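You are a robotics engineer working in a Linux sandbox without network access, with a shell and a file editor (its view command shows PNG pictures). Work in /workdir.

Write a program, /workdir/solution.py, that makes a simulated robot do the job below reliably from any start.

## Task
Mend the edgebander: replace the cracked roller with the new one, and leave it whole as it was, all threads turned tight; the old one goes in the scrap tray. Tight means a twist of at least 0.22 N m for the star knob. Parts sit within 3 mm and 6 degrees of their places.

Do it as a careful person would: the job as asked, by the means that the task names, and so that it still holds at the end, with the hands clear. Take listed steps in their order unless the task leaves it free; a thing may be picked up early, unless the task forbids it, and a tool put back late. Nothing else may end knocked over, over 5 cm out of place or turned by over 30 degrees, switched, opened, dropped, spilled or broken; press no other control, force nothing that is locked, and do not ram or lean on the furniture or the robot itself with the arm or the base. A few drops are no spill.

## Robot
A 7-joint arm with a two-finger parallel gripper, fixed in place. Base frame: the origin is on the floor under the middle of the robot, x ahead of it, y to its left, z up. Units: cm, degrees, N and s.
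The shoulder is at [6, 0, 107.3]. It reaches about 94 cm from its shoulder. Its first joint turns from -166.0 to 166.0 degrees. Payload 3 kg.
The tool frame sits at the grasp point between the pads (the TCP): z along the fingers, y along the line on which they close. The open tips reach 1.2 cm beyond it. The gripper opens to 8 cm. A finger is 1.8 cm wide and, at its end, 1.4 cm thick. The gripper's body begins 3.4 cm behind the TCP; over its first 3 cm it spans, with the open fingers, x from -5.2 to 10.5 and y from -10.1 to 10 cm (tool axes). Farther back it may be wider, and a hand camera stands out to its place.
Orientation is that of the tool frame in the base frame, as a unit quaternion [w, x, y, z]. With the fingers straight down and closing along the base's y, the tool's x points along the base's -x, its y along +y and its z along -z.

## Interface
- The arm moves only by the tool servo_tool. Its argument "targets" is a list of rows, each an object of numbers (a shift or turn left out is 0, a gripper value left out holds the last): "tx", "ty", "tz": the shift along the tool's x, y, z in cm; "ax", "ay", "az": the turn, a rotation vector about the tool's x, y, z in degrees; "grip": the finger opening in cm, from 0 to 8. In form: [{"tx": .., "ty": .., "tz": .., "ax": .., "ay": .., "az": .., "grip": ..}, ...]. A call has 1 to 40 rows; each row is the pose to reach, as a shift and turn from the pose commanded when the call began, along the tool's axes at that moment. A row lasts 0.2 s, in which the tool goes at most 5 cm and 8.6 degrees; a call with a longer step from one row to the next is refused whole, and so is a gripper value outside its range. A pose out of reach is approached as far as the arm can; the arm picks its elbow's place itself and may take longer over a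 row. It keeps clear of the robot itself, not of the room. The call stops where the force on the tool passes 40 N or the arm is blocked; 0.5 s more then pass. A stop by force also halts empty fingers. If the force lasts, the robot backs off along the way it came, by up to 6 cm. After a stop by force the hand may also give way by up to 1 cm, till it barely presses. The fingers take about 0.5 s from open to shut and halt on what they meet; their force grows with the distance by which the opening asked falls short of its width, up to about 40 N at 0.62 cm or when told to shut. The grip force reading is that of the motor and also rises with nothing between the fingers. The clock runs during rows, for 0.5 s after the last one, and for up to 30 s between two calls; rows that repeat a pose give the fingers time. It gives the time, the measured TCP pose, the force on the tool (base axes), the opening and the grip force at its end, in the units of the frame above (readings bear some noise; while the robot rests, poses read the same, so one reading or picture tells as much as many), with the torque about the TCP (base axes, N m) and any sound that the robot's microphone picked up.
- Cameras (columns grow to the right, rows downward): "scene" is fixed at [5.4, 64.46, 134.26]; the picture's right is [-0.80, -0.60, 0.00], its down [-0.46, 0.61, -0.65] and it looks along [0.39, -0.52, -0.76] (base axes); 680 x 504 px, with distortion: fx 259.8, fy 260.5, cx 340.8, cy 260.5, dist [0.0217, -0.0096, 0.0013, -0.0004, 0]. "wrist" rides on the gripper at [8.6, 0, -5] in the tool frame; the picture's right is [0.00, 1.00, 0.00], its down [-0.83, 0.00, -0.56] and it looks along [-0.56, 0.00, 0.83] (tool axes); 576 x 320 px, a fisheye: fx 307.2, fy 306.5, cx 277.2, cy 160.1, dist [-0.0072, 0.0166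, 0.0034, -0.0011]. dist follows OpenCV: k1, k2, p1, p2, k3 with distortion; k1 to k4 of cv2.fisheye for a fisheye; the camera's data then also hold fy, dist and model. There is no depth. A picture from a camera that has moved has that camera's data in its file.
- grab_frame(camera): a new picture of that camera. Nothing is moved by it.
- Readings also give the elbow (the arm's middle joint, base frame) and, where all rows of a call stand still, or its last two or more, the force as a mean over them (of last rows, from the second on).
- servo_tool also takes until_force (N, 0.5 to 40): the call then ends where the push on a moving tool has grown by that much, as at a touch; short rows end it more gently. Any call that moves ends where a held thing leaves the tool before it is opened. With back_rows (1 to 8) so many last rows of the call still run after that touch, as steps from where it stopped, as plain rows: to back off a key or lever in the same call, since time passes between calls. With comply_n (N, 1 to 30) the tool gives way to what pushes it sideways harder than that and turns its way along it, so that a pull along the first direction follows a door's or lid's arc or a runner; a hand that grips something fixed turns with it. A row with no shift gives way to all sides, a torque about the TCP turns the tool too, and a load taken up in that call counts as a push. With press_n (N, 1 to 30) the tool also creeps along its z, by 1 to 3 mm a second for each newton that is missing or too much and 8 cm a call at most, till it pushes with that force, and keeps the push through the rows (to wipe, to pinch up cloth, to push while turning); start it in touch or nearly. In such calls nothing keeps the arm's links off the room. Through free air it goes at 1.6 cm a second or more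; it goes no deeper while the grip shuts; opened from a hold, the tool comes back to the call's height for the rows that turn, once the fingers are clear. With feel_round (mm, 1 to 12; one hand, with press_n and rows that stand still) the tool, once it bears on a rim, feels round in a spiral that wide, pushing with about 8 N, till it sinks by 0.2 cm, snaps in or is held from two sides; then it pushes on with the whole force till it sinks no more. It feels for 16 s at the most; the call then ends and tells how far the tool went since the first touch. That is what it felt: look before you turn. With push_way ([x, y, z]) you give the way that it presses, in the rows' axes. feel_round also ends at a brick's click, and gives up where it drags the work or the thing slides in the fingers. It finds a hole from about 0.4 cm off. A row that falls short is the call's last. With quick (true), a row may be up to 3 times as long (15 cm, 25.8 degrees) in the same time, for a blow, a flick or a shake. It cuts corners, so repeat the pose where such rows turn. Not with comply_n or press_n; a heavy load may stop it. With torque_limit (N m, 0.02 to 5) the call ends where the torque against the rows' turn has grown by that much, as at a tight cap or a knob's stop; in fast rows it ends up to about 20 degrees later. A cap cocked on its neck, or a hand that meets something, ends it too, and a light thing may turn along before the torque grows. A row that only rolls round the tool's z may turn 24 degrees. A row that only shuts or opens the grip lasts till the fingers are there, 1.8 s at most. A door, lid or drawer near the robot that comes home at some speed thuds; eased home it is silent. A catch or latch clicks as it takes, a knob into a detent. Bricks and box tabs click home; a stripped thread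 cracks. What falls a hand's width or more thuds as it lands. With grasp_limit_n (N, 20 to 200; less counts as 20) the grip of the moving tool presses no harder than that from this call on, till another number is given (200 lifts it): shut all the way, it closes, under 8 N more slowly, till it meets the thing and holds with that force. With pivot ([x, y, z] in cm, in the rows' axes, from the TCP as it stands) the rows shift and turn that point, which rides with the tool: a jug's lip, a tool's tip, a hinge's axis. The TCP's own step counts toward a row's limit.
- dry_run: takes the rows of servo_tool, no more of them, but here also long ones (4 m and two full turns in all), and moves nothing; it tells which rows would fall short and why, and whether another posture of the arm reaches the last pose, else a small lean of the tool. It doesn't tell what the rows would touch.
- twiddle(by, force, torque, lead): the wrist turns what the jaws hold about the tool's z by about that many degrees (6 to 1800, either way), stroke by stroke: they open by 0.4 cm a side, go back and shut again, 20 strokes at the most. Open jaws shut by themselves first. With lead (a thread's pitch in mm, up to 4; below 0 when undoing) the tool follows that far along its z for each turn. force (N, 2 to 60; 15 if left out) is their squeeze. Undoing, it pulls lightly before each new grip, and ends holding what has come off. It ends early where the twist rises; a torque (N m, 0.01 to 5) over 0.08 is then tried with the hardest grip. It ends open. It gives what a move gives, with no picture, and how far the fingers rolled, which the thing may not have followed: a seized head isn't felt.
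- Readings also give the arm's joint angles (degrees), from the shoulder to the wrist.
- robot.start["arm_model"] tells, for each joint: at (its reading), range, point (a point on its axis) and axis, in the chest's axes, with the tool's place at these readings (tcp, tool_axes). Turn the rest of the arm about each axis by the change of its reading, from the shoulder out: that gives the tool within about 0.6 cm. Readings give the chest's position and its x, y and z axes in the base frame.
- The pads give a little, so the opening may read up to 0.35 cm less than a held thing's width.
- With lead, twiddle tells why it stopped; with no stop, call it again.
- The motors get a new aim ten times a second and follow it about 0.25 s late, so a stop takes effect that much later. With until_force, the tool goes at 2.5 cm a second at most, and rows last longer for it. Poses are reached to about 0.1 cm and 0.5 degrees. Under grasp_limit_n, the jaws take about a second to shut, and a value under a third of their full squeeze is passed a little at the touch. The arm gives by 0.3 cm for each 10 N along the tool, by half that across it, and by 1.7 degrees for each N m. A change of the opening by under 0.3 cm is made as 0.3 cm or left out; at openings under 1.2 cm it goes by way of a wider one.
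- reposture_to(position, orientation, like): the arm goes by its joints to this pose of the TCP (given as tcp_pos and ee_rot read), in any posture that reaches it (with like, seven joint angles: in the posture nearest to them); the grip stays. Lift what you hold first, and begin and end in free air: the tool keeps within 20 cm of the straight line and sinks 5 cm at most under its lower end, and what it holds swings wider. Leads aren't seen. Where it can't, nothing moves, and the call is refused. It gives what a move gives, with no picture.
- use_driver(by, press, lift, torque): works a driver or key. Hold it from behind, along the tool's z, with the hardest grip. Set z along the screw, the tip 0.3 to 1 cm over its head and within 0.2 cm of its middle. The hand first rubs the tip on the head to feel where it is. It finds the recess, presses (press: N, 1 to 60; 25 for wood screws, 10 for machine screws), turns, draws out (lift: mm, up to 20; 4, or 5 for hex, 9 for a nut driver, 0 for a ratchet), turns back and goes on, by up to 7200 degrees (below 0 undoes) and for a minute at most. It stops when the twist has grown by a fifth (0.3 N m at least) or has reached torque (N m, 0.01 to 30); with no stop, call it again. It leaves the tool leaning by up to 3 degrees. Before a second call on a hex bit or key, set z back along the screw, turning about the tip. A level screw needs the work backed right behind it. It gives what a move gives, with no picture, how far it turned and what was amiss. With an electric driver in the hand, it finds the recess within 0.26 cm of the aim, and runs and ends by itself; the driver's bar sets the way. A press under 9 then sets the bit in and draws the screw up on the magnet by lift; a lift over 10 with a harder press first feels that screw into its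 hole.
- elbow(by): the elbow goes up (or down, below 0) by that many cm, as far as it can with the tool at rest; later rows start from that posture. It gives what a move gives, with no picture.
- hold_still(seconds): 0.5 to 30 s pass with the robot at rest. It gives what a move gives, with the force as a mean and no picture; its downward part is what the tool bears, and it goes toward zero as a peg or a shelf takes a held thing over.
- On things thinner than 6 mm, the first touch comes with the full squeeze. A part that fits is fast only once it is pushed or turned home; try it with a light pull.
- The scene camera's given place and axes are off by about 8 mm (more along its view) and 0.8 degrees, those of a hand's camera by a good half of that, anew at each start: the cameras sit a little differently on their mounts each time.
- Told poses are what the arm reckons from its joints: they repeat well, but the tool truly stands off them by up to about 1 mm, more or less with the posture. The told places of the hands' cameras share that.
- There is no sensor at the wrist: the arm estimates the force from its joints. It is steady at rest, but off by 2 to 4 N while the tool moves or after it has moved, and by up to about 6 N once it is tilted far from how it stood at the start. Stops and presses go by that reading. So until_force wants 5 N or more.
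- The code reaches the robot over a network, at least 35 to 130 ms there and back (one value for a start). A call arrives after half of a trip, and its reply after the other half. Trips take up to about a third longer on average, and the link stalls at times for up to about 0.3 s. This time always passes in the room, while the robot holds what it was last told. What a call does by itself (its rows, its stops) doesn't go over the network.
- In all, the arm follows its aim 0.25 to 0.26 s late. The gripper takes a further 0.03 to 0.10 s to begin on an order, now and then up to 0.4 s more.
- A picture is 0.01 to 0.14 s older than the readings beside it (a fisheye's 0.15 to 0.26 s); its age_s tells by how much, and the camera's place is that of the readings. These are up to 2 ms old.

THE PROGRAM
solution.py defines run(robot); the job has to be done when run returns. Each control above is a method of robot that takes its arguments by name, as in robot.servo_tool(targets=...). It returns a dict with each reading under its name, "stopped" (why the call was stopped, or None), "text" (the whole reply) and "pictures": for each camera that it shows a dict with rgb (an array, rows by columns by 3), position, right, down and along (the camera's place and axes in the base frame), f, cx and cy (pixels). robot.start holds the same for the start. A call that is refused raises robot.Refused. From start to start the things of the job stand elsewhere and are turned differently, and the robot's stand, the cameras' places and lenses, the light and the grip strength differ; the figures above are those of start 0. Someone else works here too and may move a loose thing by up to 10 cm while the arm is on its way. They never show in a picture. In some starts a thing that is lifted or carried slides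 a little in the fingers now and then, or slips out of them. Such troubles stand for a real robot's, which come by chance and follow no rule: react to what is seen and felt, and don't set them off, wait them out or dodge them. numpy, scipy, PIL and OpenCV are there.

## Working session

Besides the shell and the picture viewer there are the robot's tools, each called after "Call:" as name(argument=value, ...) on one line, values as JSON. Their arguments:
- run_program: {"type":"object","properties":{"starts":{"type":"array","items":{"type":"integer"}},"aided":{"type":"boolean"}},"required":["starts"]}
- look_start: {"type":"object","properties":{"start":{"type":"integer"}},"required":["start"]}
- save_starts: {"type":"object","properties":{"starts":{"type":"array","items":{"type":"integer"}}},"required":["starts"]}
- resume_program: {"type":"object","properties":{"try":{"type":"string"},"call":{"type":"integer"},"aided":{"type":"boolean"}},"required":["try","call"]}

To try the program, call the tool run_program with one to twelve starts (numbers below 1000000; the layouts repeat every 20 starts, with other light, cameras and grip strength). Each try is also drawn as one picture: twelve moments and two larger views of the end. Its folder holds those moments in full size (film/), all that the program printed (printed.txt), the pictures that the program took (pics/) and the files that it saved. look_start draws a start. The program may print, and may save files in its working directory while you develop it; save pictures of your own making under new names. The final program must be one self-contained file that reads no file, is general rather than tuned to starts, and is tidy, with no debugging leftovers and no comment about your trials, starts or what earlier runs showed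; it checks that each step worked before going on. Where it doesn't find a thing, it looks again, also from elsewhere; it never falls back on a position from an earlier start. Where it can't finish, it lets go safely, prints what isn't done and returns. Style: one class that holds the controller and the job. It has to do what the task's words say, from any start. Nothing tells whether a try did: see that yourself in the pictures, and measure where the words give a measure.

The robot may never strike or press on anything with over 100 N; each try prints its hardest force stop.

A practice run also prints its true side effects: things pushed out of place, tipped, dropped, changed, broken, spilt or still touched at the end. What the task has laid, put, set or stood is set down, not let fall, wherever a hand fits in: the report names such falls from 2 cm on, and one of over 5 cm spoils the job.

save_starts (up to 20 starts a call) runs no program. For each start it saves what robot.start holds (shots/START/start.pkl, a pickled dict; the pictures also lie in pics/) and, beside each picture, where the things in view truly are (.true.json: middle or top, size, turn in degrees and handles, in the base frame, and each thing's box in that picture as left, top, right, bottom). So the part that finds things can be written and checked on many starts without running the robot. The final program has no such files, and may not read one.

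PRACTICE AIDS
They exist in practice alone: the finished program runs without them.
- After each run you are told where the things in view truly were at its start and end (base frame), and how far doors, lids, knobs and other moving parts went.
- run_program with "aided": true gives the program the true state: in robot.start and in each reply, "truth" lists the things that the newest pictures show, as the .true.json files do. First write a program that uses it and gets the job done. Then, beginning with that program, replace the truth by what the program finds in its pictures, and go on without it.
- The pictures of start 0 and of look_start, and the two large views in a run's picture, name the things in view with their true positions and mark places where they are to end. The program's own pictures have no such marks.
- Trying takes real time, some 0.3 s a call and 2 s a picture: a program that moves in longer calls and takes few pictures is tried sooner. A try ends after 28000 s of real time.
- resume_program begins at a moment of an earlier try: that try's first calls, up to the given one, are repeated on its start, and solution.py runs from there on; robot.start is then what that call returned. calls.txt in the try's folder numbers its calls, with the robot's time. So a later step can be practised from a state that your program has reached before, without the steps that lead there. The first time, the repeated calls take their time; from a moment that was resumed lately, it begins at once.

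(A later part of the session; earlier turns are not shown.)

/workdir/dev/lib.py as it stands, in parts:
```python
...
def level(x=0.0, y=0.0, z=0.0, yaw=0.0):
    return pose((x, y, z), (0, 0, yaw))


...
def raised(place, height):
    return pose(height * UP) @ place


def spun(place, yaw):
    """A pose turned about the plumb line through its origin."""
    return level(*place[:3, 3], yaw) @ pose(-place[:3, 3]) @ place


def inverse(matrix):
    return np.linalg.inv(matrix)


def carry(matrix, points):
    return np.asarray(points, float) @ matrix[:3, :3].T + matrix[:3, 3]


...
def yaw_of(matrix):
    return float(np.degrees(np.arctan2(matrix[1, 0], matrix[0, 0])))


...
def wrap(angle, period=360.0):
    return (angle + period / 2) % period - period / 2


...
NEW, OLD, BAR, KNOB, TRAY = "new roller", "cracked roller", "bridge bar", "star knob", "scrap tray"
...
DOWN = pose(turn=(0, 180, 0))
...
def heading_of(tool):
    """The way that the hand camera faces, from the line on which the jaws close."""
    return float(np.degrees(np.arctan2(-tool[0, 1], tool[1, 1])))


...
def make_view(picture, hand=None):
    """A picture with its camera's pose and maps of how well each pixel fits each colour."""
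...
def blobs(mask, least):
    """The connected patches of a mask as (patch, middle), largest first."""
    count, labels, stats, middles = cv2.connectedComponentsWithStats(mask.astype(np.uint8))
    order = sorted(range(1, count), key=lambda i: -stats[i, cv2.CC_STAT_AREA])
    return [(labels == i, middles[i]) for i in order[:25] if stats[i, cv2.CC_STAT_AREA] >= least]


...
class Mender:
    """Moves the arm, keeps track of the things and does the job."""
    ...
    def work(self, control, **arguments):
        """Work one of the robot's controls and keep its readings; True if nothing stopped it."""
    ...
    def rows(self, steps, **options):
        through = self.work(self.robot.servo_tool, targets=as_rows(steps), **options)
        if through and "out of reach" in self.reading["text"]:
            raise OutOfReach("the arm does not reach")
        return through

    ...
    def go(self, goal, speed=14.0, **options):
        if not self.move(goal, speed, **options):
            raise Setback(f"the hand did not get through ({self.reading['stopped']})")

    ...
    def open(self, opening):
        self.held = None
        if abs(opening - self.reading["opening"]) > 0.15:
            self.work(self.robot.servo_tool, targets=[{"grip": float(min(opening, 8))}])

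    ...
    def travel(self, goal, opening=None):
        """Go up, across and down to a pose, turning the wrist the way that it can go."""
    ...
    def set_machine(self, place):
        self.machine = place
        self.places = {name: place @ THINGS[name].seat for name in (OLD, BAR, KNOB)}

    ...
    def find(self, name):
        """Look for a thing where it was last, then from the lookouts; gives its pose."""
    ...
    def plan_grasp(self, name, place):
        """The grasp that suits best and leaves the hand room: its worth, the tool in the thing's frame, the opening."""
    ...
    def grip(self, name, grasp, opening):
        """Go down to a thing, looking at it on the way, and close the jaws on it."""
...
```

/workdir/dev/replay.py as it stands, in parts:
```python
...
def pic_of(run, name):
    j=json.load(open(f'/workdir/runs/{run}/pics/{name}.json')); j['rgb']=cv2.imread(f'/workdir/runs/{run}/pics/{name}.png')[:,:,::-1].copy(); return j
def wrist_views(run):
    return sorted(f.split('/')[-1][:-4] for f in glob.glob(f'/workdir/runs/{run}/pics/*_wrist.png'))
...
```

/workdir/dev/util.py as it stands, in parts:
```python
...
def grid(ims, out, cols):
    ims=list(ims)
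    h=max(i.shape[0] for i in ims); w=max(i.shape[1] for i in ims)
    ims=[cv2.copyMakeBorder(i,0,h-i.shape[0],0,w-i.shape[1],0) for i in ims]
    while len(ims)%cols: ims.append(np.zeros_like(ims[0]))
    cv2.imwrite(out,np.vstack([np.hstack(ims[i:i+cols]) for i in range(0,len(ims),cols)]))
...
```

View /workdir/dev/a.png

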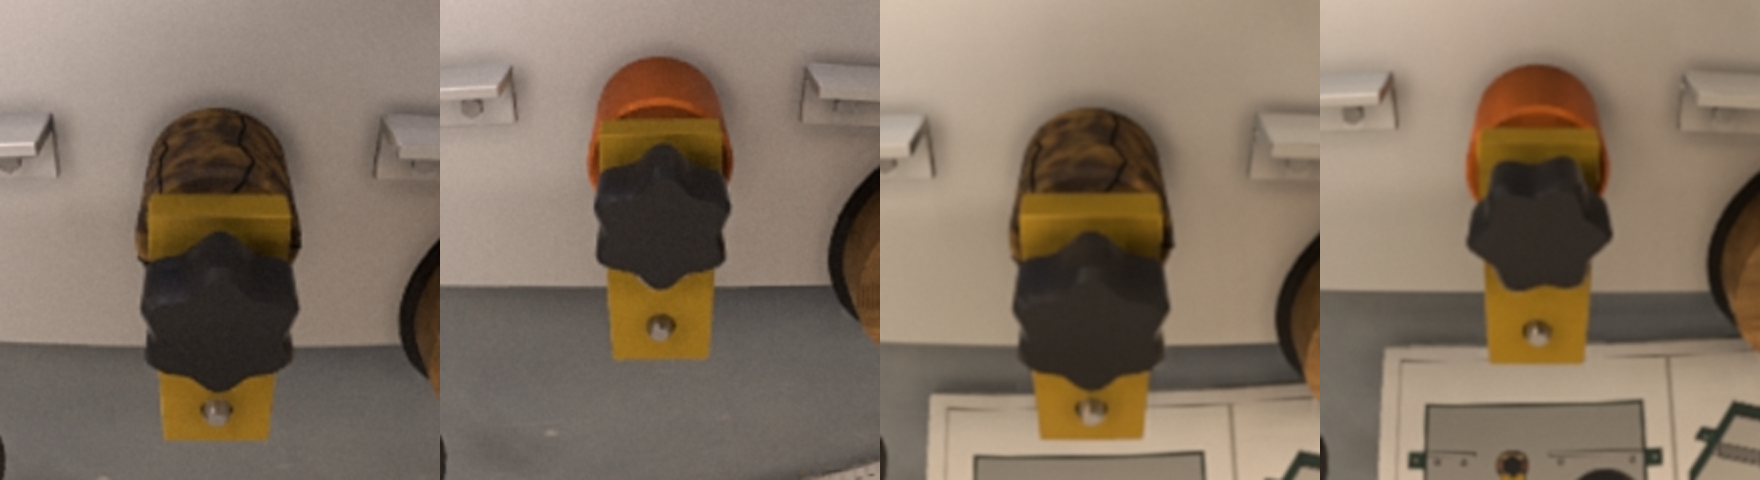

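```bash
cd /workdir/runs; grep -n "slipped" -B16 -A10 055_start259/log.txt | cut -c1-230; echo; for r in 021 022; do cat ${r}_*/printed.txt | sort | uniq -c; done
```

```text
240-   plan_grasp [(-6.22 4.00 1.33 y-20.2 t0.0) 5.20]
241-      #165 servo t420  (-6.21 3.97 10.99 y-0.0 t0.3) o5.18 F[0.7, 1.7, 0.7] Tz0.06 q7 14  
242-      #166 servo t421  (-6.22 4.00 11.00 y-20.2 t0.4) o5.18 F[0.0, 1.0, -0.3] Tz0.01 q7 33  
243-      #167 servo t424 {'until_force': 10} (-6.23 4.01 6.89 y-20.1 t0.3) o5.18 F[1.7, -0.5, 1.0] Tz0.18 q7 43  
244-      #168 pic 42 wrist
245-   measure bridge bar 0.98 (-6.18 4.02 0.44 y-20.1 t0.7)
246-      #169 servo t426 {'until_force': 8} (-6.15 4.05 3.80 y-20.0 t0.3) o5.18 F[0.3, -0.4, 1.8] Tz0.06 q7 50  
247-      #170 pic 43 wrist
248-   measure bridge bar 0.99 (-6.19 4.03 0.46 y-20.1 t0.7)
249-      #171 servo t429 {'until_force': 8} (-6.20 3.99 1.32 y-20.0 t0.2) o5.18 F[0.5, 0.2, 1.8] Tz0.17 q7 53  
250-      #172 servo t430  (-6.20 4.00 1.33 y-20.0 t0.2) o5.18 F[0.5, 0.2, 1.8] Tz0.18 q7 53  
251-      #173 servo t431  (-6.16 4.11 1.43 y-20.0 t0.3) o5.18 F[0.8, -0.1, 1.1] Tz0.06 q7 53  
252-      #174 servo t432  (-6.20 3.99 1.35 y-20.0 t0.2) o5.18 F[0.9, -0.1, 1.2] Tz0.09 q7 53  
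253-      #175 servo t434  (-6.20 3.99 1.35 y-20.0 t0.2) o3.14 F[0.9, 0.1, 1.1] Tz0.10 q7 53  
254-      #176 servo t436 {'until_force': 15} (-6.23 4.01 2.36 y-20.0 t0.2) o0.00 F[1.4, 0.3, 0.1] Tz-0.04 q7 52 STOP stopped in row 4: the held thing left the tool; the commanded pose is now the measured one 
255-      #177 servo t437  (-6.23 4.01 2.36 y-20.0 t0.2) o3.20 F[1.5, 0.3, 0.2] Tz-0.04 q7 52  
256:SETBACK in pick : the bridge bar slipped out of the fingers
257-let_go []
258-      #178 servo t442 {'until_force': 15} (-6.22 4.04 11.00 y-20.0 t0.1) o3.20 F[0.5, 1.1, 0.6] Tz-0.12 q7 34  
259-fit [bridge bar]
260-find [bridge bar]
261-      #179 servo t443  (-6.22 4.05 11.00 y-20.0 t0.1) o8.00 F[0.6, 1.1, 0.6] Tz-0.13 q7 34  
262-      #180 servo t444  (-6.24 4.00 10.97 y-0.0 t0.3) o8.00 F[1.5, 0.2, -0.8] Tz0.09 q7 13  
263-      #181 pic 44 wrist
264-   measure bridge bar 0.41 (-6.51 4.01 1.45 y-17.4 t0.7)
265-inspect [bridge bar (-6.24 4.02 1.47 y-20.1 t0.7)]
266-      #182 servo t446  (-6.22 -0.11 11.01 y-0.2 t0.2) o8.00 F[0.3, 0.5, 0.6] Tz-0.03 q7 8  

      1 Setback in the step 'find the edgebander': the fingers did not feel the star knob.
      1 Setback in the step 'fit the new roller': the new roller slipped out of the fingers.
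     12 The edgebander is mended.
      1 Not done: put the cracked roller in the scrap tray; fit the new roller; fit the bridge bar; screw the star knob tight; see that the cracked roller is still in the tray.
      2 Setback in the step 'draw back': the hand did not get through (stopped in row 4: the force on the tool passed its limit at 46 N (the readings are from after the stop); the commanded pose is now the measured one).
      1 Setback in the step 'draw back': the hand did not get through (stopped in row 4: the force on the tool passed its limit at 52 N (the readings are from after the stop); the commanded pose is now the measured one).
      1 Setback in the step 'draw back': the hand did not get through (stopped in row 4: the force on the tool passed its limit at 53 N (the readings are from after the stop); the commanded pose is now the measured one).
      1 Setback in the step 'draw back': the hand did not get through (stopped in row 4: the force on the tool passed its limit at 56 N (the readings are from after the stop); the commanded pose is now the measured one).
      1 Setback in the step 'draw back': the hand did not get through (stopped in row 4: the force on the tool passed its limit at 58 N (the readings are from after the stop); the commanded pose is now the measured one).
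      1 Setback in the step 'fit the new roller': the new roller is no longer where it was.
      1 Setback in the step 'put the cracked roller in the scrap tray': the cracked roller slipped out of the fingers.
      3 Setback in the step 'put the cracked roller in the scrap tray': the hand did not get through (stopped in row 3: the force on the tool passed its limit at 46 N (the readings are from after the stop); the commanded pose is now the measured one).
      1 Setback in the step 'put the cracked roller in the scrap tray': the hand did not get through (stopped in row 3: the force on the tool passed its limit at 56 N (the readings are from after the stop); the commanded pose is now the measured one).
      1 Setback in the step 'put the cracked roller in the scrap tray': the hand did not get through (stopped in row 3: the force on the tool passed its limit at 58 N (the readings are from after the stop); the commanded pose is now the measured one).
      1 Setback in the step 'screw the star knob tight': the star knob is no longer where it was.
     11 The edgebander is mended.
```

```bash
cd /workdir/runs; ls | cut -c1-3 | uniq -c | awk '{printf "%s:%s ",$2,$1}'; echo; python3 - <<'E'
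import glob,re,collections
# slides seen in dev runs without staged drops
for f in sorted(glob.glob('/workdir/runs/*/log.txt')):
    t=open(f).read()
    if 'INJECT' in t: continue
    cur=None
    for l in t.split('\n'):
        m=re.match(r'pick \[(.*?)\]',l)
        if m: cur=m.group(1)
        m=re.search(r'measure_hold \((\S+) (\S+) (\S+) \|',l)
        if m and cur:
            z=float(m.group(3)); nominal={'new roller':1.45,'cracked roller':1.45,'bridge bar':0.9,'star knob':0.85}.get(cur,0)
            if abs(z-nominal)>0.2: print(f.split('/')[-2],cur,l.strip())
        if 'slipped' in l: print(f.split('/')[-2],l.strip()[:100])
E
```

```text
002:1 003:1 004:1 005:1 006:1 007:6 008:1 009:1 010:6 011:1 012:4 013:6 014:5 015:1 016:1 017:12 018:6 019:6 020:4 021:12 022:12 023:1 024:1 025:8 026:1 027:12 028:8 029:8 030:12 031:1 032:1 033:1 034:1 035:1 036:1 037:1 038:1 039:1 040:1 041:1 042:1 043:1 044:1 045:1 046:1 047:1 048:8 049:1 050:1 051:1 052:1 053:1 054:12 055:2 056:1 057:1 058:1 059:1 060:1 061:1 062:1 063:12 
010_start3 SETBACK in pick : the cracked roller slipped out of the fingers
010_start6 SETBACK in lower_onto_spindle : the star knob slipped out of the fingers
017_start104 SETBACK in thread_onto_spindle : the new roller slipped out of the fingers
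017_start110 SETBACK in thread_onto_spindle : the new roller slipped out of the fingers
017_start111 SETBACK in pick : the bridge bar slipped out of the fingers
055_start259 SETBACK in pick : the bridge bar slipped out of the fingers
```

```bash
cd /workdir/runs; sed -n 254p 055_start259/log.txt; grep -h "left the tool" */log.txt | cut -c1-330 | grep -v "^$" | head -8; python3 - <<'E'
import glob,re,collections,numpy as np
d=collections.defaultdict(list)
for f in sorted(glob.glob('/workdir/runs/*/log.txt')):
    t=open(f).read()
    if 'INJECT' in t: continue
    cur=None
    for l in t.split('\n'):
        m=re.match(r'pick \[(.*?)\]',l)
        if m: cur=m.group(1)
        m=re.search(r'TRUE-HELD (.*?) \[(.*?)\] t(\S+)',l)
        if m: d[m.group(1)].append((*map(float,m.group(2).split()),float(m.group(3)),f.split('/')[-2]))
for k,v in d.items():
    print(k,len(v)); z=np.array([x[2] for x in v]); print(np.sort(z).round(2)); print('tilts',[ (x[3],x[4]) for x in v if x[3]>1.5])
E
```

```text
      #176 servo t436 {'until_force': 15} (-6.23 4.01 2.36 y-20.0 t0.2) o0.00 F[1.4, 0.3, 0.1] Tz-0.04 q7 52 STOP stopped in row 4: the held thing left the tool; the commanded pose is now the measured one 
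      #109 servo t343  (-0.07 -0.07 9.13 y-0.0 t0.1) o0.00 F[0.1, -0.1, -0.2] Tz-0.17 q7 14 STOP stopped in row 10: the held thing left the tool; the commanded pose is now the measured one 
      #190 servo t461  (-6.40 11.97 6.42 y20.0 t0.3) o0.00 F[-3.1, 2.6, -1.2] Tz0.18 q7 12 STOP stopped in row 4: the held thing left the tool; the commanded pose is now the measured one 
      #148 servo t398  (4.36 23.14 8.14 y-0.1 t0.1) o0.00 F[0.8, 0.7, 1.8] Tz-0.03 q7 27 STOP stopped in row 6: the held thing left the tool; the commanded pose is now the measured one 
      #147 servo t401  (12.43 20.93 11.36 y-0.2 t0.2) o0.00 F[0.1, 1.5, -1.2] Tz0.02 q7 26 STOP stopped in row 10: the held thing left the tool; the commanded pose is now the measured one 
      #91 servo t309 {'until_force': 15} (2.55 -0.05 9.12 y0.2 t0.0) o0.00 F[-0.2, 0.2, -0.4] Tz0.05 q7 -16 STOP stopped in row 8: the held thing left the tool; the commanded pose is now the measured one 
      #308 servo t623  (-6.31 4.00 9.49 y-19.6 t0.5) o0.00 F[-0.4, -0.4, -1.9] Tz-0.03 q7 -4 STOP stopped in row 9: the held thing left the tool; the commanded pose is now the measured one 
      #338 servo t658  (-6.18 2.46 6.80 y-18.6 t0.1) o0.00 F[0.3, -0.5, -0.4] Tz0.06 q7 -8 STOP stopped in row 5: the held thing left the tool; the commanded pose is now the measured one 
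      #71 servo t272 {'until_force': 15} (0.11 -0.06 10.16 y-129.8 t0.5) o0.00 F[-0.1, -1.7, -0.8] Tz0.12 q7 -196 STOP stopped in row 2: the held thing left the tool; the commanded pose is now the measured one 
roller 39
[1.41 1.42 1.42 1.43 1.44 1.44 1.45 1.45 1.46 1.46 1.46 1.48 1.48 1.49
 1.49 1.49 1.49 1.49 1.5  1.5  1.51 1.52 1.52 1.52 1.54 1.54 1.55 1.57
 1.57 1.57 1.57 1.57 1.58 1.6  1.61 1.63 1.67 1.91 2.46]
tilts []
bridge bar 40
[0.74 0.82 0.82 0.85 0.85 0.86 0.86 0.87 0.87 0.87 0.87 0.88 0.88 0.89
 0.9  0.9  0.9  0.9  0.91 0.91 0.92 0.92 0.93 0.93 0.94 0.94 0.94 0.94
 0.94 0.94 0.96 0.97 0.98 0.99 1.   1.01 1.02 1.05 1.27 1.31]
tilts []
star knob 36
[0.69 0.71 0.71 0.74 0.75 0.76 0.76 0.77 0.77 0.78 0.78 0.79 0.79 0.8
 0.8  0.8  0.8  0.81 0.81 0.82 0.82 0.83 0.83 0.83 0.83 0.84 0.85 0.86
 0.88 0.89 0.9  0.93 0.97 0.97 0.98 1.19]
tilts []
cracked roller 33
[1.38 1.39 1.41 1.41 1.42 1.45 1.46 1.47 1.47 1.47 1.49 1.5  1.51 1.51
 1.51 1.51 1.51 1.52 1.52 1.52 1.52 1.52 1.53 1.53 1.53 1.57 1.57 1.57
 1.57 1.6  1.61 1.61 1.63]
tilts [(90.0, '038_start183')]
```

```bash
cd /workdir; cat > solution.py <<'E'
def run(robot):
    for t in robot.start.get("truth") or []:
        if "bar" in t["name"]: print(t)
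E
tail -12 runs/063_start264/calls.txt | grep grab; tail -12 runs/063_start267/calls.txt | grep grab; cd runs; python3 - <<'E'
import glob,json,cv2,numpy as np,sys
sys.path.insert(0,'/workdir/dev')
from util import *
from replay import pic_of, wrist_views
ims=[]
for run in ('063_start267','063_start264'):
  for n in wrist_views(run):
    p=pic_of(run,n); v=make_view(p)
    b=blobs(v.colours['yellow']>0.5,5500)
    if b:
        c=b[0][1].astype(int); im=cv2.copyMakeBorder(p['rgb'][:,:,::-1],120,120,120,120,0)[c[1]:c[1]+240,c[0]+10:c[0]+230].copy()
        cv2.putText(im,run[-3:]+' '+n[:3],(3,15),0,0.5,(255,255,255),1); ims.append(im)
print(len(ims)); grid(ims[:32],'/workdir/dev/a.png',8)
E
```

```text
268 743.0 s grab_frame
271 748.6 s grab_frame
272 749.0 s grab_frame
400 973.2 s grab_frame
403 978.9 s grab_frame
404 979.2 s grab_frame
60
```

View /workdir/dev/a.png

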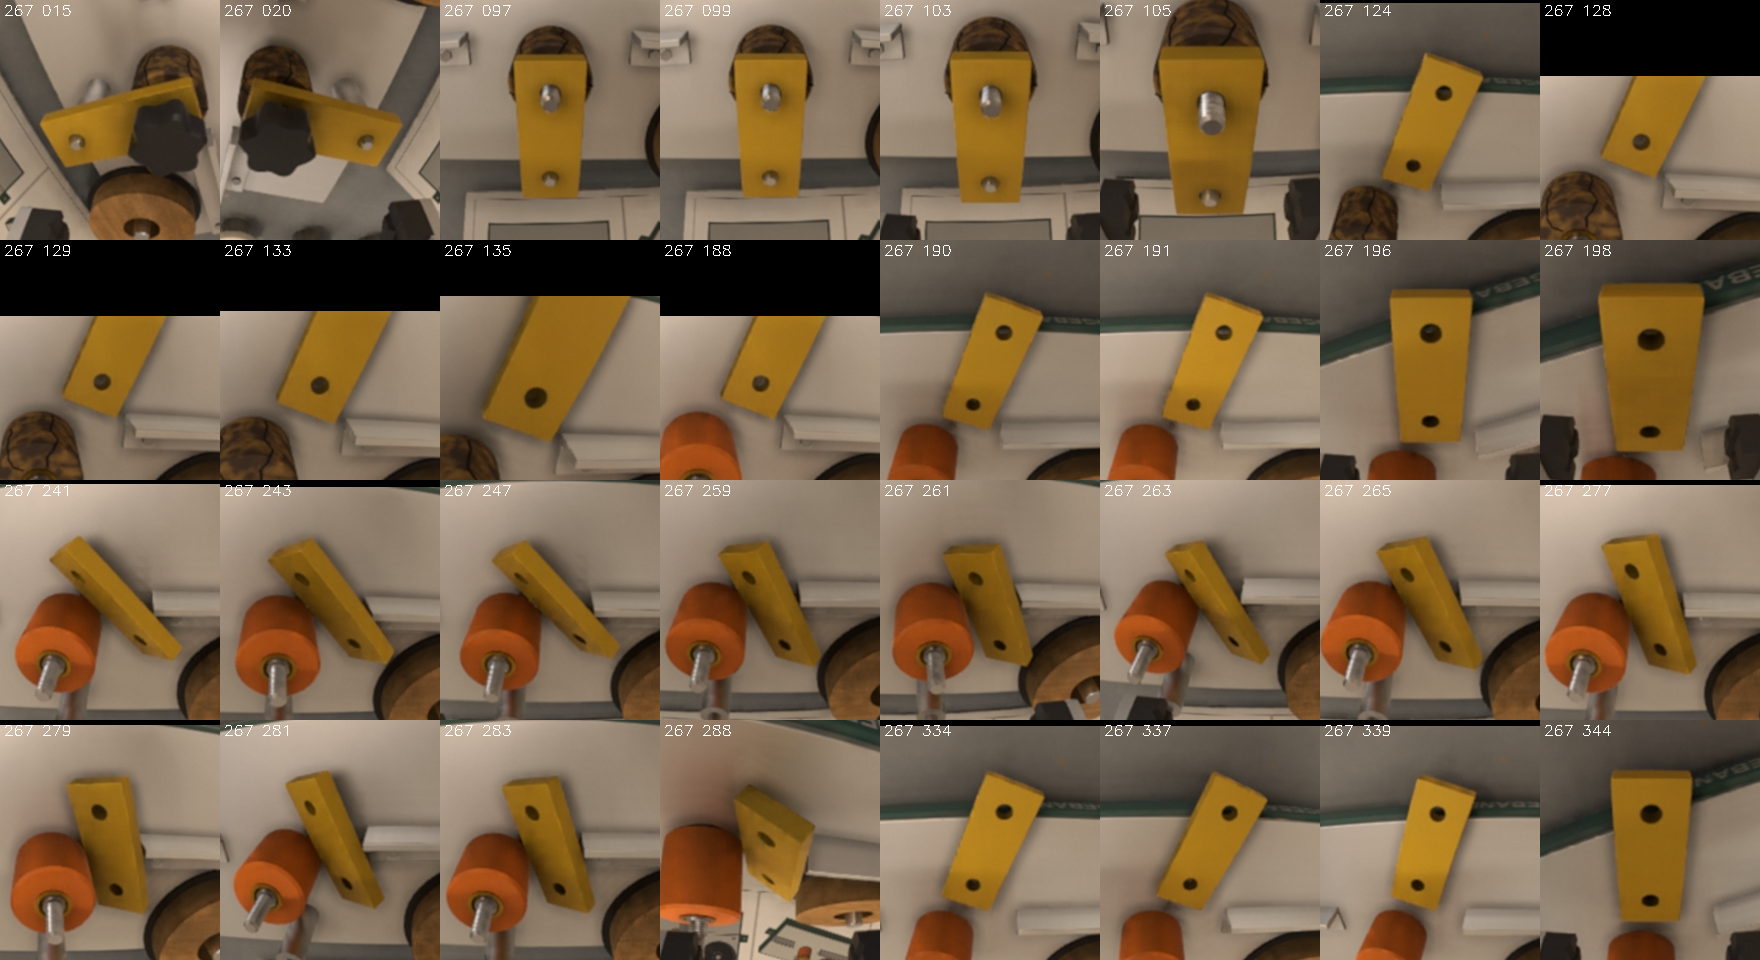

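```bash
cd /workdir; cat > dev/tight.py <<'E'

def run(robot):
    m = Mender(robot)
    def knob(tag):
        t = [t for t in robot.grab_frame(camera="wrist")["truth"] if t["name"] == "star knob"]
        print(tag, [(x["centre"], x["yaw"]) for x in t], "Tz", m.reading["ft_torque"][2], "heading %.1f" % heading_of(m.tool), (m.reading["stopped"] or "")[:70])
    xy, yaw = min([((31.5, 37.2), 45), ((49.2, 33.7), 45), ((63.6, -11.0), 0)],
                  key=lambda c: np.linalg.norm(carry(level(*c[0], 0, c[1]), (0.5, 40, 0))[:2] - robot.start["tcp_pos"][:2]))
    m.set_machine(level(*xy, 76.43, yaw))
    m.find(KNOB); knob("before")
    _, grasp, opening = m.plan_grasp(KNOB, m.places[KNOB])
    m.grip(KNOB, grasp, opening); knob("gripped")
    m.held = None
    for limit in (0.25, 0.1):
        m.rows([[0, 0, 0, 0, 0, 0.25 * i] for i in range(1, 41)], torque_limit=limit); knob("tightening, limit %.2f" % limit)
    m.open(opening); m.go(raised(m.tool, 5), 5); knob("after")
E
cat dev/lib.py dev/tight.py > solution.py; tail -1 runs/063_start271/calls.txt; tail -1 runs/063_start267/calls.txt
```

```text
224 688.7 s servo_tool
405 981.2 s servo_tool
```

Call:
resume_program(try="063_start271", call=224, aided=true)

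```text
start 271: the program ran to its end; ended at 715 s after 24 calls; force stops 0; side effects: none; picture: runs/064_start271/film.png
truly, at the start (base frame, cm): roller middle [-0.5, 56.4, 76.1], turned 128.0 degrees; bridge bar middle [33.3, 39.0, 81.6], turned -45.0 degrees; star knob middle [31.5, 37.2, 83.2], turned -45.0 degrees; cracked roller middle [31.5, 37.2, 78.9], turned -45.0 degrees; scrap top [3.5, 65.8, 74.4], turned -45.0 degrees; scrap tray middle [3.5, 65.8, 75.4], turned -45.0 degrees
truly, at the end (base frame, cm): roller middle [31.5, 37.2, 78.9], turned 128.0 degrees; bridge bar middle [33.3, 39.0, 81.6], turned -45.0 degrees; star knob middle [31.5, 37.2, 83.2], turned 134.0 degrees; cracked roller middle [3.4, 65.8, 76.5], turned -46.0 degrees; scrap top [3.5, 65.8, 74.4], turned -45.0 degrees; screw foot middle [47.2, 23.5, 75.6], turned -45.0 degrees; screw foot middle [41.2, 17.5, 75.6], turned -45.0 degrees; screw foot middle [53.2, 29.5, 75.6], turned -45.0 degrees; screw foot middle [59.2, 35.5, 75.6], turned -45.0 degrees; leg socket middle [53.2, 17.6, 75.7], turned -47.0 degrees; leg socket middle [47.2, 11.5, 75.7], turned -51.0 degrees; leg socket middle [59.2, 23.6, 75.7], turned -43.0 degrees; edgebander leaflet middle [41.2, 70.5, 87.3], turned -62.0 degrees; leg socket middle [65.2, 29.6, 75.7], turned -39.0 degrees; scrap tray middle [3.5, 65.8, 75.4], turned -45.0 degrees
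before [([31.5, 37.2, 83.2], 134.0)] Tz 0.11 heading 45.0 
gripped [([31.5, 37.2, 83.2], 134.0)] Tz -0.1 heading 73.6 
tightening, limit 0.25 [([31.5, 37.2, 83.2], 134.0)] Tz -0.11 heading 73.6 stopped in row 4: the torque grew by the amount asked; the commanded p
tightening, limit 0.10 [([31.5, 37.2, 83.2], 134.0)] Tz -0.12 heading 73.6 stopped in row 4: the torque grew by the amount asked; the commanded p
after [([31.5, 37.2, 83.2], 134.0)] Tz 0.09 heading 73.7
```

Call:
resume_program(try="063_start267", call=405, aided=true)

```text
start 267: the program ran to its end; ended at 1005 s after 21 calls; force stops 0; side effects: none; picture: runs/065_start267/film.png
truly, at the start (base frame, cm): roller middle [29.4, 49.7, 76.1], turned -14.0 degrees; bridge bar middle [51.0, 35.4, 81.6], turned -45.0 degrees; star knob middle [49.2, 33.7, 83.2], turned -45.0 degrees; cracked roller middle [49.2, 33.7, 78.9], turned -45.0 degrees; scrap top [21.2, 62.2, 74.4], turned -45.0 degrees; scrap tray middle [21.2, 62.2, 75.4], turned -45.0 degrees
truly, at the end (base frame, cm): roller middle [49.2, 33.6, 78.9], turned 17.0 degrees; bridge bar middle [51.0, 35.4, 81.6], turned 135.0 degrees; star knob middle [49.2, 33.7, 83.2], turned 50.0 degrees; cracked roller middle [21.2, 62.2, 76.5], turned -45.0 degrees; scrap top [21.2, 62.2, 74.4], turned -45.0 degrees; screw foot middle [64.9, 19.9, 75.6], turned -45.0 degrees; screw foot middle [58.9, 13.9, 75.6], turned -45.0 degrees; screw foot middle [70.9, 26.0, 75.6], turned -45.0 degrees; edgebander leaflet middle [55.5, 59.0, 87.3], turned -43.0 degrees; screw foot middle [76.9, 32.0, 75.6], turned -45.0 degrees; leg socket middle [70.9, 14.0, 75.7], turned -47.0 degrees; leg socket middle [64.8, 8.0, 75.7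], turned -51.0 degrees; leg socket middle [76.9, 20.0, 75.7], turned -43.0 degrees; leg socket middle [82.9, 26.0, 75.7], turned -39.0 degrees; scrap tray middle [21.2, 62.2, 75.4], turned -45.0 degrees
before [([49.2, 33.7, 83.2], 50.0)] Tz -0.09 heading 44.9 
gripped [([49.2, 33.7, 83.2], 50.0)] Tz 0.28 heading 50.1 
tightening, limit 0.25 [([49.2, 33.7, 83.2], 50.0)] Tz 0.17 heading 49.7 stopped in row 5: the torque grew by the amount asked; the commanded p
tightening, limit 0.10 [([49.2, 33.7, 83.2], 50.0)] Tz 0.13 heading 49.7 stopped in row 2: the torque grew by the amount asked; the commanded p
after [([49.2, 33.7, 83.2], 50.0)] Tz -0.01 heading 49.7
```

```bash
cd /workdir; cp dev/final_v6.py solution.py; md5sum solution.py
```

```text
34a77e9f520357d86dad89d1c77162dc  solution.py
```

```bash
cd /workdir; python3 - <<'E'
s=open('dev/tight.py').read()
a=s.index('    for limit in'); b=s.index('    m.open(opening)')
s=s[:a]+'''    for i in range(1, 8):
        m.rows([[0, 0, 0, 0, 0, 0.6], [0, 0, 0, 0, 0, 1.2], [0, 0, 0, 0, 0, 1.2]])
        m.work(robot.hold_still, seconds=0.6); knob("step %d" % i)
        if m.reading["ft_torque"][2] > 0.9: break
'''+s[b:]
open('dev/tight.py','w').write(s)
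E
cat dev/lib.py dev/tight.py > solution.py
```

```text
(no output)
```

Call:
resume_program(try="063_start271", call=224, aided=true)

```text
start 271: the program ran to its end; ended at 729 s after 41 calls; force stops 0; side effects: none; picture: runs/066_start271/film.png
truly, at the start (base frame, cm): roller middle [-0.5, 56.4, 76.1], turned 128.0 degrees; bridge bar middle [33.3, 39.0, 81.6], turned -45.0 degrees; star knob middle [31.5, 37.2, 83.2], turned -45.0 degrees; cracked roller middle [31.5, 37.2, 78.9], turned -45.0 degrees; scrap top [3.5, 65.8, 74.4], turned -45.0 degrees; scrap tray middle [3.5, 65.8, 75.4], turned -45.0 degrees
truly, at the end (base frame, cm): roller middle [31.5, 37.2, 78.9], turned 128.0 degrees; bridge bar middle [33.3, 39.0, 81.6], turned -45.0 degrees; star knob middle [31.5, 37.2, 83.2], turned 127.0 degrees; cracked roller middle [3.4, 65.8, 76.5], turned -46.0 degrees; scrap top [3.5, 65.8, 74.4], turned -45.0 degrees; screw foot middle [47.2, 23.5, 75.6], turned -45.0 degrees; screw foot middle [41.2, 17.5, 75.6], turned -45.0 degrees; screw foot middle [53.2, 29.5, 75.6], turned -45.0 degrees; screw foot middle [59.2, 35.5, 75.6], turned -45.0 degrees; leg socket middle [53.2, 17.6, 75.7], turned -47.0 degrees; leg socket middle [47.2, 11.5, 75.7], turned -51.0 degrees; leg socket middle [59.2, 23.6, 75.7], turned -43.0 degrees; edgebander leaflet middle [41.2, 70.5, 87.3], turned -62.0 degrees; leg socket middle [65.2, 29.6, 75.7], turned -39.0 degrees; scrap tray middle [3.5, 65.8, 75.4], turned -45.0 degrees
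before [([31.5, 37.2, 83.2], 134.0)] Tz 0.18 heading 45.0 
gripped [([31.5, 37.2, 83.2], 134.0)] Tz -0.22 heading 73.7 
step 1 [([31.5, 37.2, 83.2], 133.0)] Tz 0.14 heading 73.0 
step 2 [([31.5, 37.2, 83.2], 133.0)] Tz 0.24 heading 72.2 
step 3 [([31.5, 37.2, 83.2], 132.0)] Tz 0.34 heading 70.9 
step 4 [([31.5, 37.2, 83.2], 131.0)] Tz 0.57 heading 69.6 
step 5 [([31.5, 37.2, 83.2], 130.0)] Tz 0.47 heading 68.5 
step 6 [([31.5, 37.2, 83.2], 129.0)] Tz 0.45 heading 67.6 
step 7 [([31.5, 37.2, 83.2], 127.0)] Tz 0.7 heading 66.2 
after [([31.5, 37.2, 83.2], 127.0)] Tz 0.07 heading 65.1
```

Call:
resume_program(try="063_start267", call=405, aided=true)

```text
start 267: the program ran to its end; ended at 1023 s after 41 calls; force stops 0; side effects: none; picture: runs/067_start267/film.png
truly, at the start (base frame, cm): roller middle [29.4, 49.7, 76.1], turned -14.0 degrees; bridge bar middle [51.0, 35.4, 81.6], turned -45.0 degrees; star knob middle [49.2, 33.7, 83.2], turned -45.0 degrees; cracked roller middle [49.2, 33.7, 78.9], turned -45.0 degrees; scrap top [21.2, 62.2, 74.4], turned -45.0 degrees; scrap tray middle [21.2, 62.2, 75.4], turned -45.0 degrees
truly, at the end (base frame, cm): roller middle [49.2, 33.6, 78.9], turned 17.0 degrees; bridge bar middle [51.0, 35.4, 81.6], turned 135.0 degrees; star knob middle [49.2, 33.7, 83.2], turned 43.0 degrees; cracked roller middle [21.2, 62.2, 76.5], turned -45.0 degrees; scrap top [21.2, 62.2, 74.4], turned -45.0 degrees; screw foot middle [64.9, 19.9, 75.6], turned -45.0 degrees; screw foot middle [58.9, 13.9, 75.6], turned -45.0 degrees; edgebander leaflet middle [55.5, 59.0, 87.3], turned -43.0 degrees; screw foot middle [70.9, 26.0, 75.6], turned -45.0 degrees; screw foot middle [76.9, 32.0, 75.6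], turned -45.0 degrees; leg socket middle [70.9, 14.0, 75.7], turned -47.0 degrees; leg socket middle [64.8, 8.0, 75.7], turned -51.0 degrees; leg socket middle [76.9, 20.0, 75.7], turned -43.0 degrees; leg socket middle [82.9, 26.0, 75.7], turned -39.0 degrees; scrap tray middle [21.2, 62.2, 75.4], turned -45.0 degrees
before [([49.2, 33.7, 83.2], 50.0)] Tz 0.01 heading 45.0 
gripped [([49.2, 33.7, 83.2], 50.0)] Tz 0.05 heading 50.1 
step 1 [([49.2, 33.7, 83.2], 49.0)] Tz 0.09 heading 49.4 
step 2 [([49.2, 33.7, 83.2], 48.0)] Tz 0.26 heading 48.2 
step 3 [([49.2, 33.7, 83.2], 48.0)] Tz 0.29 heading 47.2 
step 4 [([49.2, 33.7, 83.2], 46.0)] Tz 0.07 heading 45.9 
step 5 [([49.2, 33.7, 83.2], 45.0)] Tz 0.12 heading 44.7 
step 6 [([49.2, 33.7, 83.2], 44.0)] Tz 0.34 heading 43.5 
step 7 [([49.2, 33.7, 83.2], 43.0)] Tz 0.26 heading 42.5 
after [([49.2, 33.7, 83.2], 43.0)] Tz -0.01 heading 41.9
```

```bash
cd /workdir; cp dev/final_v6.py solution.py; md5sum solution.py
```

```text
34a77e9f520357d86dad89d1c77162dc  solution.py
```

```bash
cd /workdir; cat > dev/tight.py <<'E'

def run(robot):
    m = Mender(robot)
    def truth():
        return [t for t in robot.grab_frame(camera="wrist")["truth"] if t["name"] == "star knob"][0]
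    def step(by):
        m.rows([[0, 0, 0, 0, 0, by / 2], [0, 0, 0, 0, 0, by], [0, 0, 0, 0, 0, by]])
        if "sound" in m.reading["text"] or "crack" in m.reading["text"] or m.reading["stopped"]: print(m.reading["text"].split("chest axes")[1][50:250])
        return m.reading["ft_torque"][2]
    xy, yaw = min([((31.5, 37.2), 45), ((49.2, 33.7), 45), ((63.6, -11.0), 0), ((38.6, 37.2), 45), ((45.7, 37.2), 45)],
                  key=lambda c: np.linalg.norm(carry(level(*c[0], 0, c[1]), (0.5, 40, 0))[:2] - robot.start["tcp_pos"][:2]))
    m.set_machine(level(*xy, 76.43, yaw))
    m.find(KNOB); t0 = truth(); print(t0)
    P = m.places[KNOB]
    tool = level(*P[:3, 3], wrap(yaw_of(P) + 30 - yaw - 15, 60) + yaw + 15) @ DOWN
    m.travel(raised(spun(tool, 40), 5.5), 5.4)
    base = [step(2) for _ in range(20)]
    print("free air mean %.2f sd %.2f" % (np.mean(base), np.std(base)))
    m.grip(KNOB, inverse(P) @ raised(tool, 0.85), 5.4); m.held = None
    h0 = heading_of(m.tool); print("opening", m.reading["opening"], "knob", truth()["yaw"])
    curve = []
    for i in range(40):
        tz = step(2); curve.append((h0 - heading_of(m.tool), tz))
        if i % 10 == 9: print("knob turned", t0["yaw"] - truth()["yaw"], "hand %.1f" % curve[-1][0])
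        if tz > 2.2: break
    print(" ".join("%.0f:%.2f" % c for c in curve))
    a, tz = np.array(curve[1:20]).T; print("fit", np.polyfit(a, tz - np.mean(base), 1).round(4))
    m.open(5.4); m.go(raised(m.tool, 5), 5)
E
cat dev/lib.py dev/tight.py > solution.py
```

```text
(no output)
```

Call:
resume_program(try="063_start267", call=405, aided=true)

```text
start 267: the program ran to its end; ended at 1083 s after 83 calls; force stops 0; side effects: none; picture: runs/068_start267/film.png
truly, at the start (base frame, cm): roller middle [29.4, 49.7, 76.1], turned -14.0 degrees; bridge bar middle [51.0, 35.4, 81.6], turned -45.0 degrees; star knob middle [49.2, 33.7, 83.2], turned -45.0 degrees; cracked roller middle [49.2, 33.7, 78.9], turned -45.0 degrees; scrap top [21.2, 62.2, 74.4], turned -45.0 degrees; scrap tray middle [21.2, 62.2, 75.4], turned -45.0 degrees
truly, at the end (base frame, cm): roller middle [49.2, 33.6, 78.9], turned 17.0 degrees; bridge bar middle [51.0, 35.4, 81.6], turned 135.0 degrees; star knob middle [49.2, 33.7, 83.2], turned 23.0 degrees; cracked roller middle [21.2, 62.2, 76.5], turned -45.0 degrees; scrap top [21.2, 62.2, 74.4], turned -45.0 degrees; screw foot middle [64.9, 19.9, 75.6], turned -45.0 degrees; screw foot middle [58.9, 13.9, 75.6], turned -45.0 degrees; edgebander leaflet middle [55.5, 59.0, 87.3], turned -43.0 degrees; screw foot middle [70.9, 26.0, 75.6], turned -45.0 degrees; screw foot middle [76.9, 32.0, 75.6], turned -45.0 degrees; leg socket middle [70.9, 14.0, 75.7], turned -47.0 degrees; leg socket middle [64.8, 8.0, 75.7], turned -51.0 degrees; leg socket middle [76.9, 20.0, 75.7], turned -43.0 degrees; leg socket middle [82.9, 26.0, 75.7], turned -39.0 degrees; scrap tray middle [21.2, 62.2, 75.4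], turned -45.0 degrees
{'name': 'star knob', 'centre': [49.2, 33.7, 83.2], 'size': [3.6, 3.1, 2.3], 'yaw': 50.0, 'tilt': 0, 'foot_top_z': [82.1, 84.4]}
free air mean 0.04 sd 0.08
opening 3.02 knob 50.0
knob turned 17.0 hand 18.6
knob turned 24.0 hand 38.3
knob turned 27.0 hand 59.5
knob turned 27.0 hand 78.3
1:0.56 3:0.68 5:0.67 7:0.41 9:0.77 11:0.68 13:0.80 15:0.59 17:0.49 19:1.00 21:0.76 22:1.16 24:1.05 26:1.15 28:0.96 30:1.04 32:0.77 34:0.93 37:1.13 38:0.89 40:1.06 42:0.68 44:0.89 46:0.84 48:1.05 50:0.79 52:0.61 54:0.85 57:0.18 59:0.19 61:0.25 63:0.31 65:0.27 67:0.34 69:0.19 71:0.53 73:0.72 75:0.67 76:0.58 78:0.72
fit [0.0131 0.5326]
```

Call:
resume_program(try="063_start271", call=224, aided=true)

```text
start 271: the program ran to its end; ended at 787 s after 81 calls; force stops 0; side effects: none; picture: runs/069_start271/film.png
truly, at the start (base frame, cm): roller middle [-0.5, 56.4, 76.1], turned 128.0 degrees; bridge bar middle [33.3, 39.0, 81.6], turned -45.0 degrees; star knob middle [31.5, 37.2, 83.2], turned -45.0 degrees; cracked roller middle [31.5, 37.2, 78.9], turned -45.0 degrees; scrap top [3.5, 65.8, 74.4], turned -45.0 degrees; scrap tray middle [3.5, 65.8, 75.4], turned -45.0 degrees
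truly, at the end (base frame, cm): roller middle [31.5, 37.2, 78.9], turned 128.0 degrees; bridge bar middle [33.3, 39.0, 81.6], turned -45.0 degrees; star knob middle [31.5, 37.2, 83.2], turned 111.0 degrees; cracked roller middle [3.4, 65.8, 76.5], turned -46.0 degrees; scrap top [3.5, 65.8, 74.4], turned -45.0 degrees; screw foot middle [47.2, 23.5, 75.6], turned -45.0 degrees; screw foot middle [41.2, 17.5, 75.6], turned -45.0 degrees; screw foot middle [53.2, 29.5, 75.6], turned -45.0 degrees; screw foot middle [59.2, 35.5, 75.6], turned -45.0 degrees; leg socket middle [53.2, 17.6, 75.7], turned -47.0 degrees; leg socket middle [47.2, 11.5, 75.7], turned -51.0 degrees; leg socket middle [59.2, 23.6, 75.7], turned -43.0 degrees; edgebander leaflet middle [41.2, 70.5, 87.3], turned -62.0 degrees; leg socket middle [65.2, 29.6, 75.7], turned -39.0 degrees; scrap tray middle [3.5, 65.8, 75.4], turned -45.0 degrees
{'name': 'star knob', 'centre': [31.5, 37.2, 83.2], 'size': [3.6, 3.1, 2.3], 'yaw': 134.0, 'tilt': 0, 'foot_top_z': [82.1, 84.4]}
free air mean 0.06 sd 0.07
opening 3.04 knob 134.0
knob turned 16.0 hand 18.6
knob turned 22.0 hand 38.6
knob turned 23.0 hand 59.4
knob turned 23.0 hand 80.6
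1:0.63 3:0.83 5:0.65 7:0.92 9:0.99 11:0.70 12:0.76 14:0.86 16:1.23 19:0.83 20:0.86 22:1.08 24:1.11 26:1.36 28:1.02 30:1.26 32:0.98 35:0.72 37:0.88 39:0.89 41:0.74 43:0.62 45:0.94 47:1.05 49:0.60 51:0.51 53:0.50 56:0.62 57:0.55 59:0.48 62:0.07 64:0.17 66:0.08 68:-0.13 70:-0.10 72:-0.19 75:-0.16 77:-0.26 79:-0.29 81:-0.19
fit [0.0053 0.7698]
```

```bash
cd /workdir; cp dev/final_v6.py solution.py
```

```text
(no output)
```

```bash
cd /workdir; md5sum solution.py dev/final_v6.py
```

```text
34a77e9f520357d86dad89d1c77162dc  solution.py
34a77e9f520357d86dad89d1c77162dc  dev/final_v6.py
```

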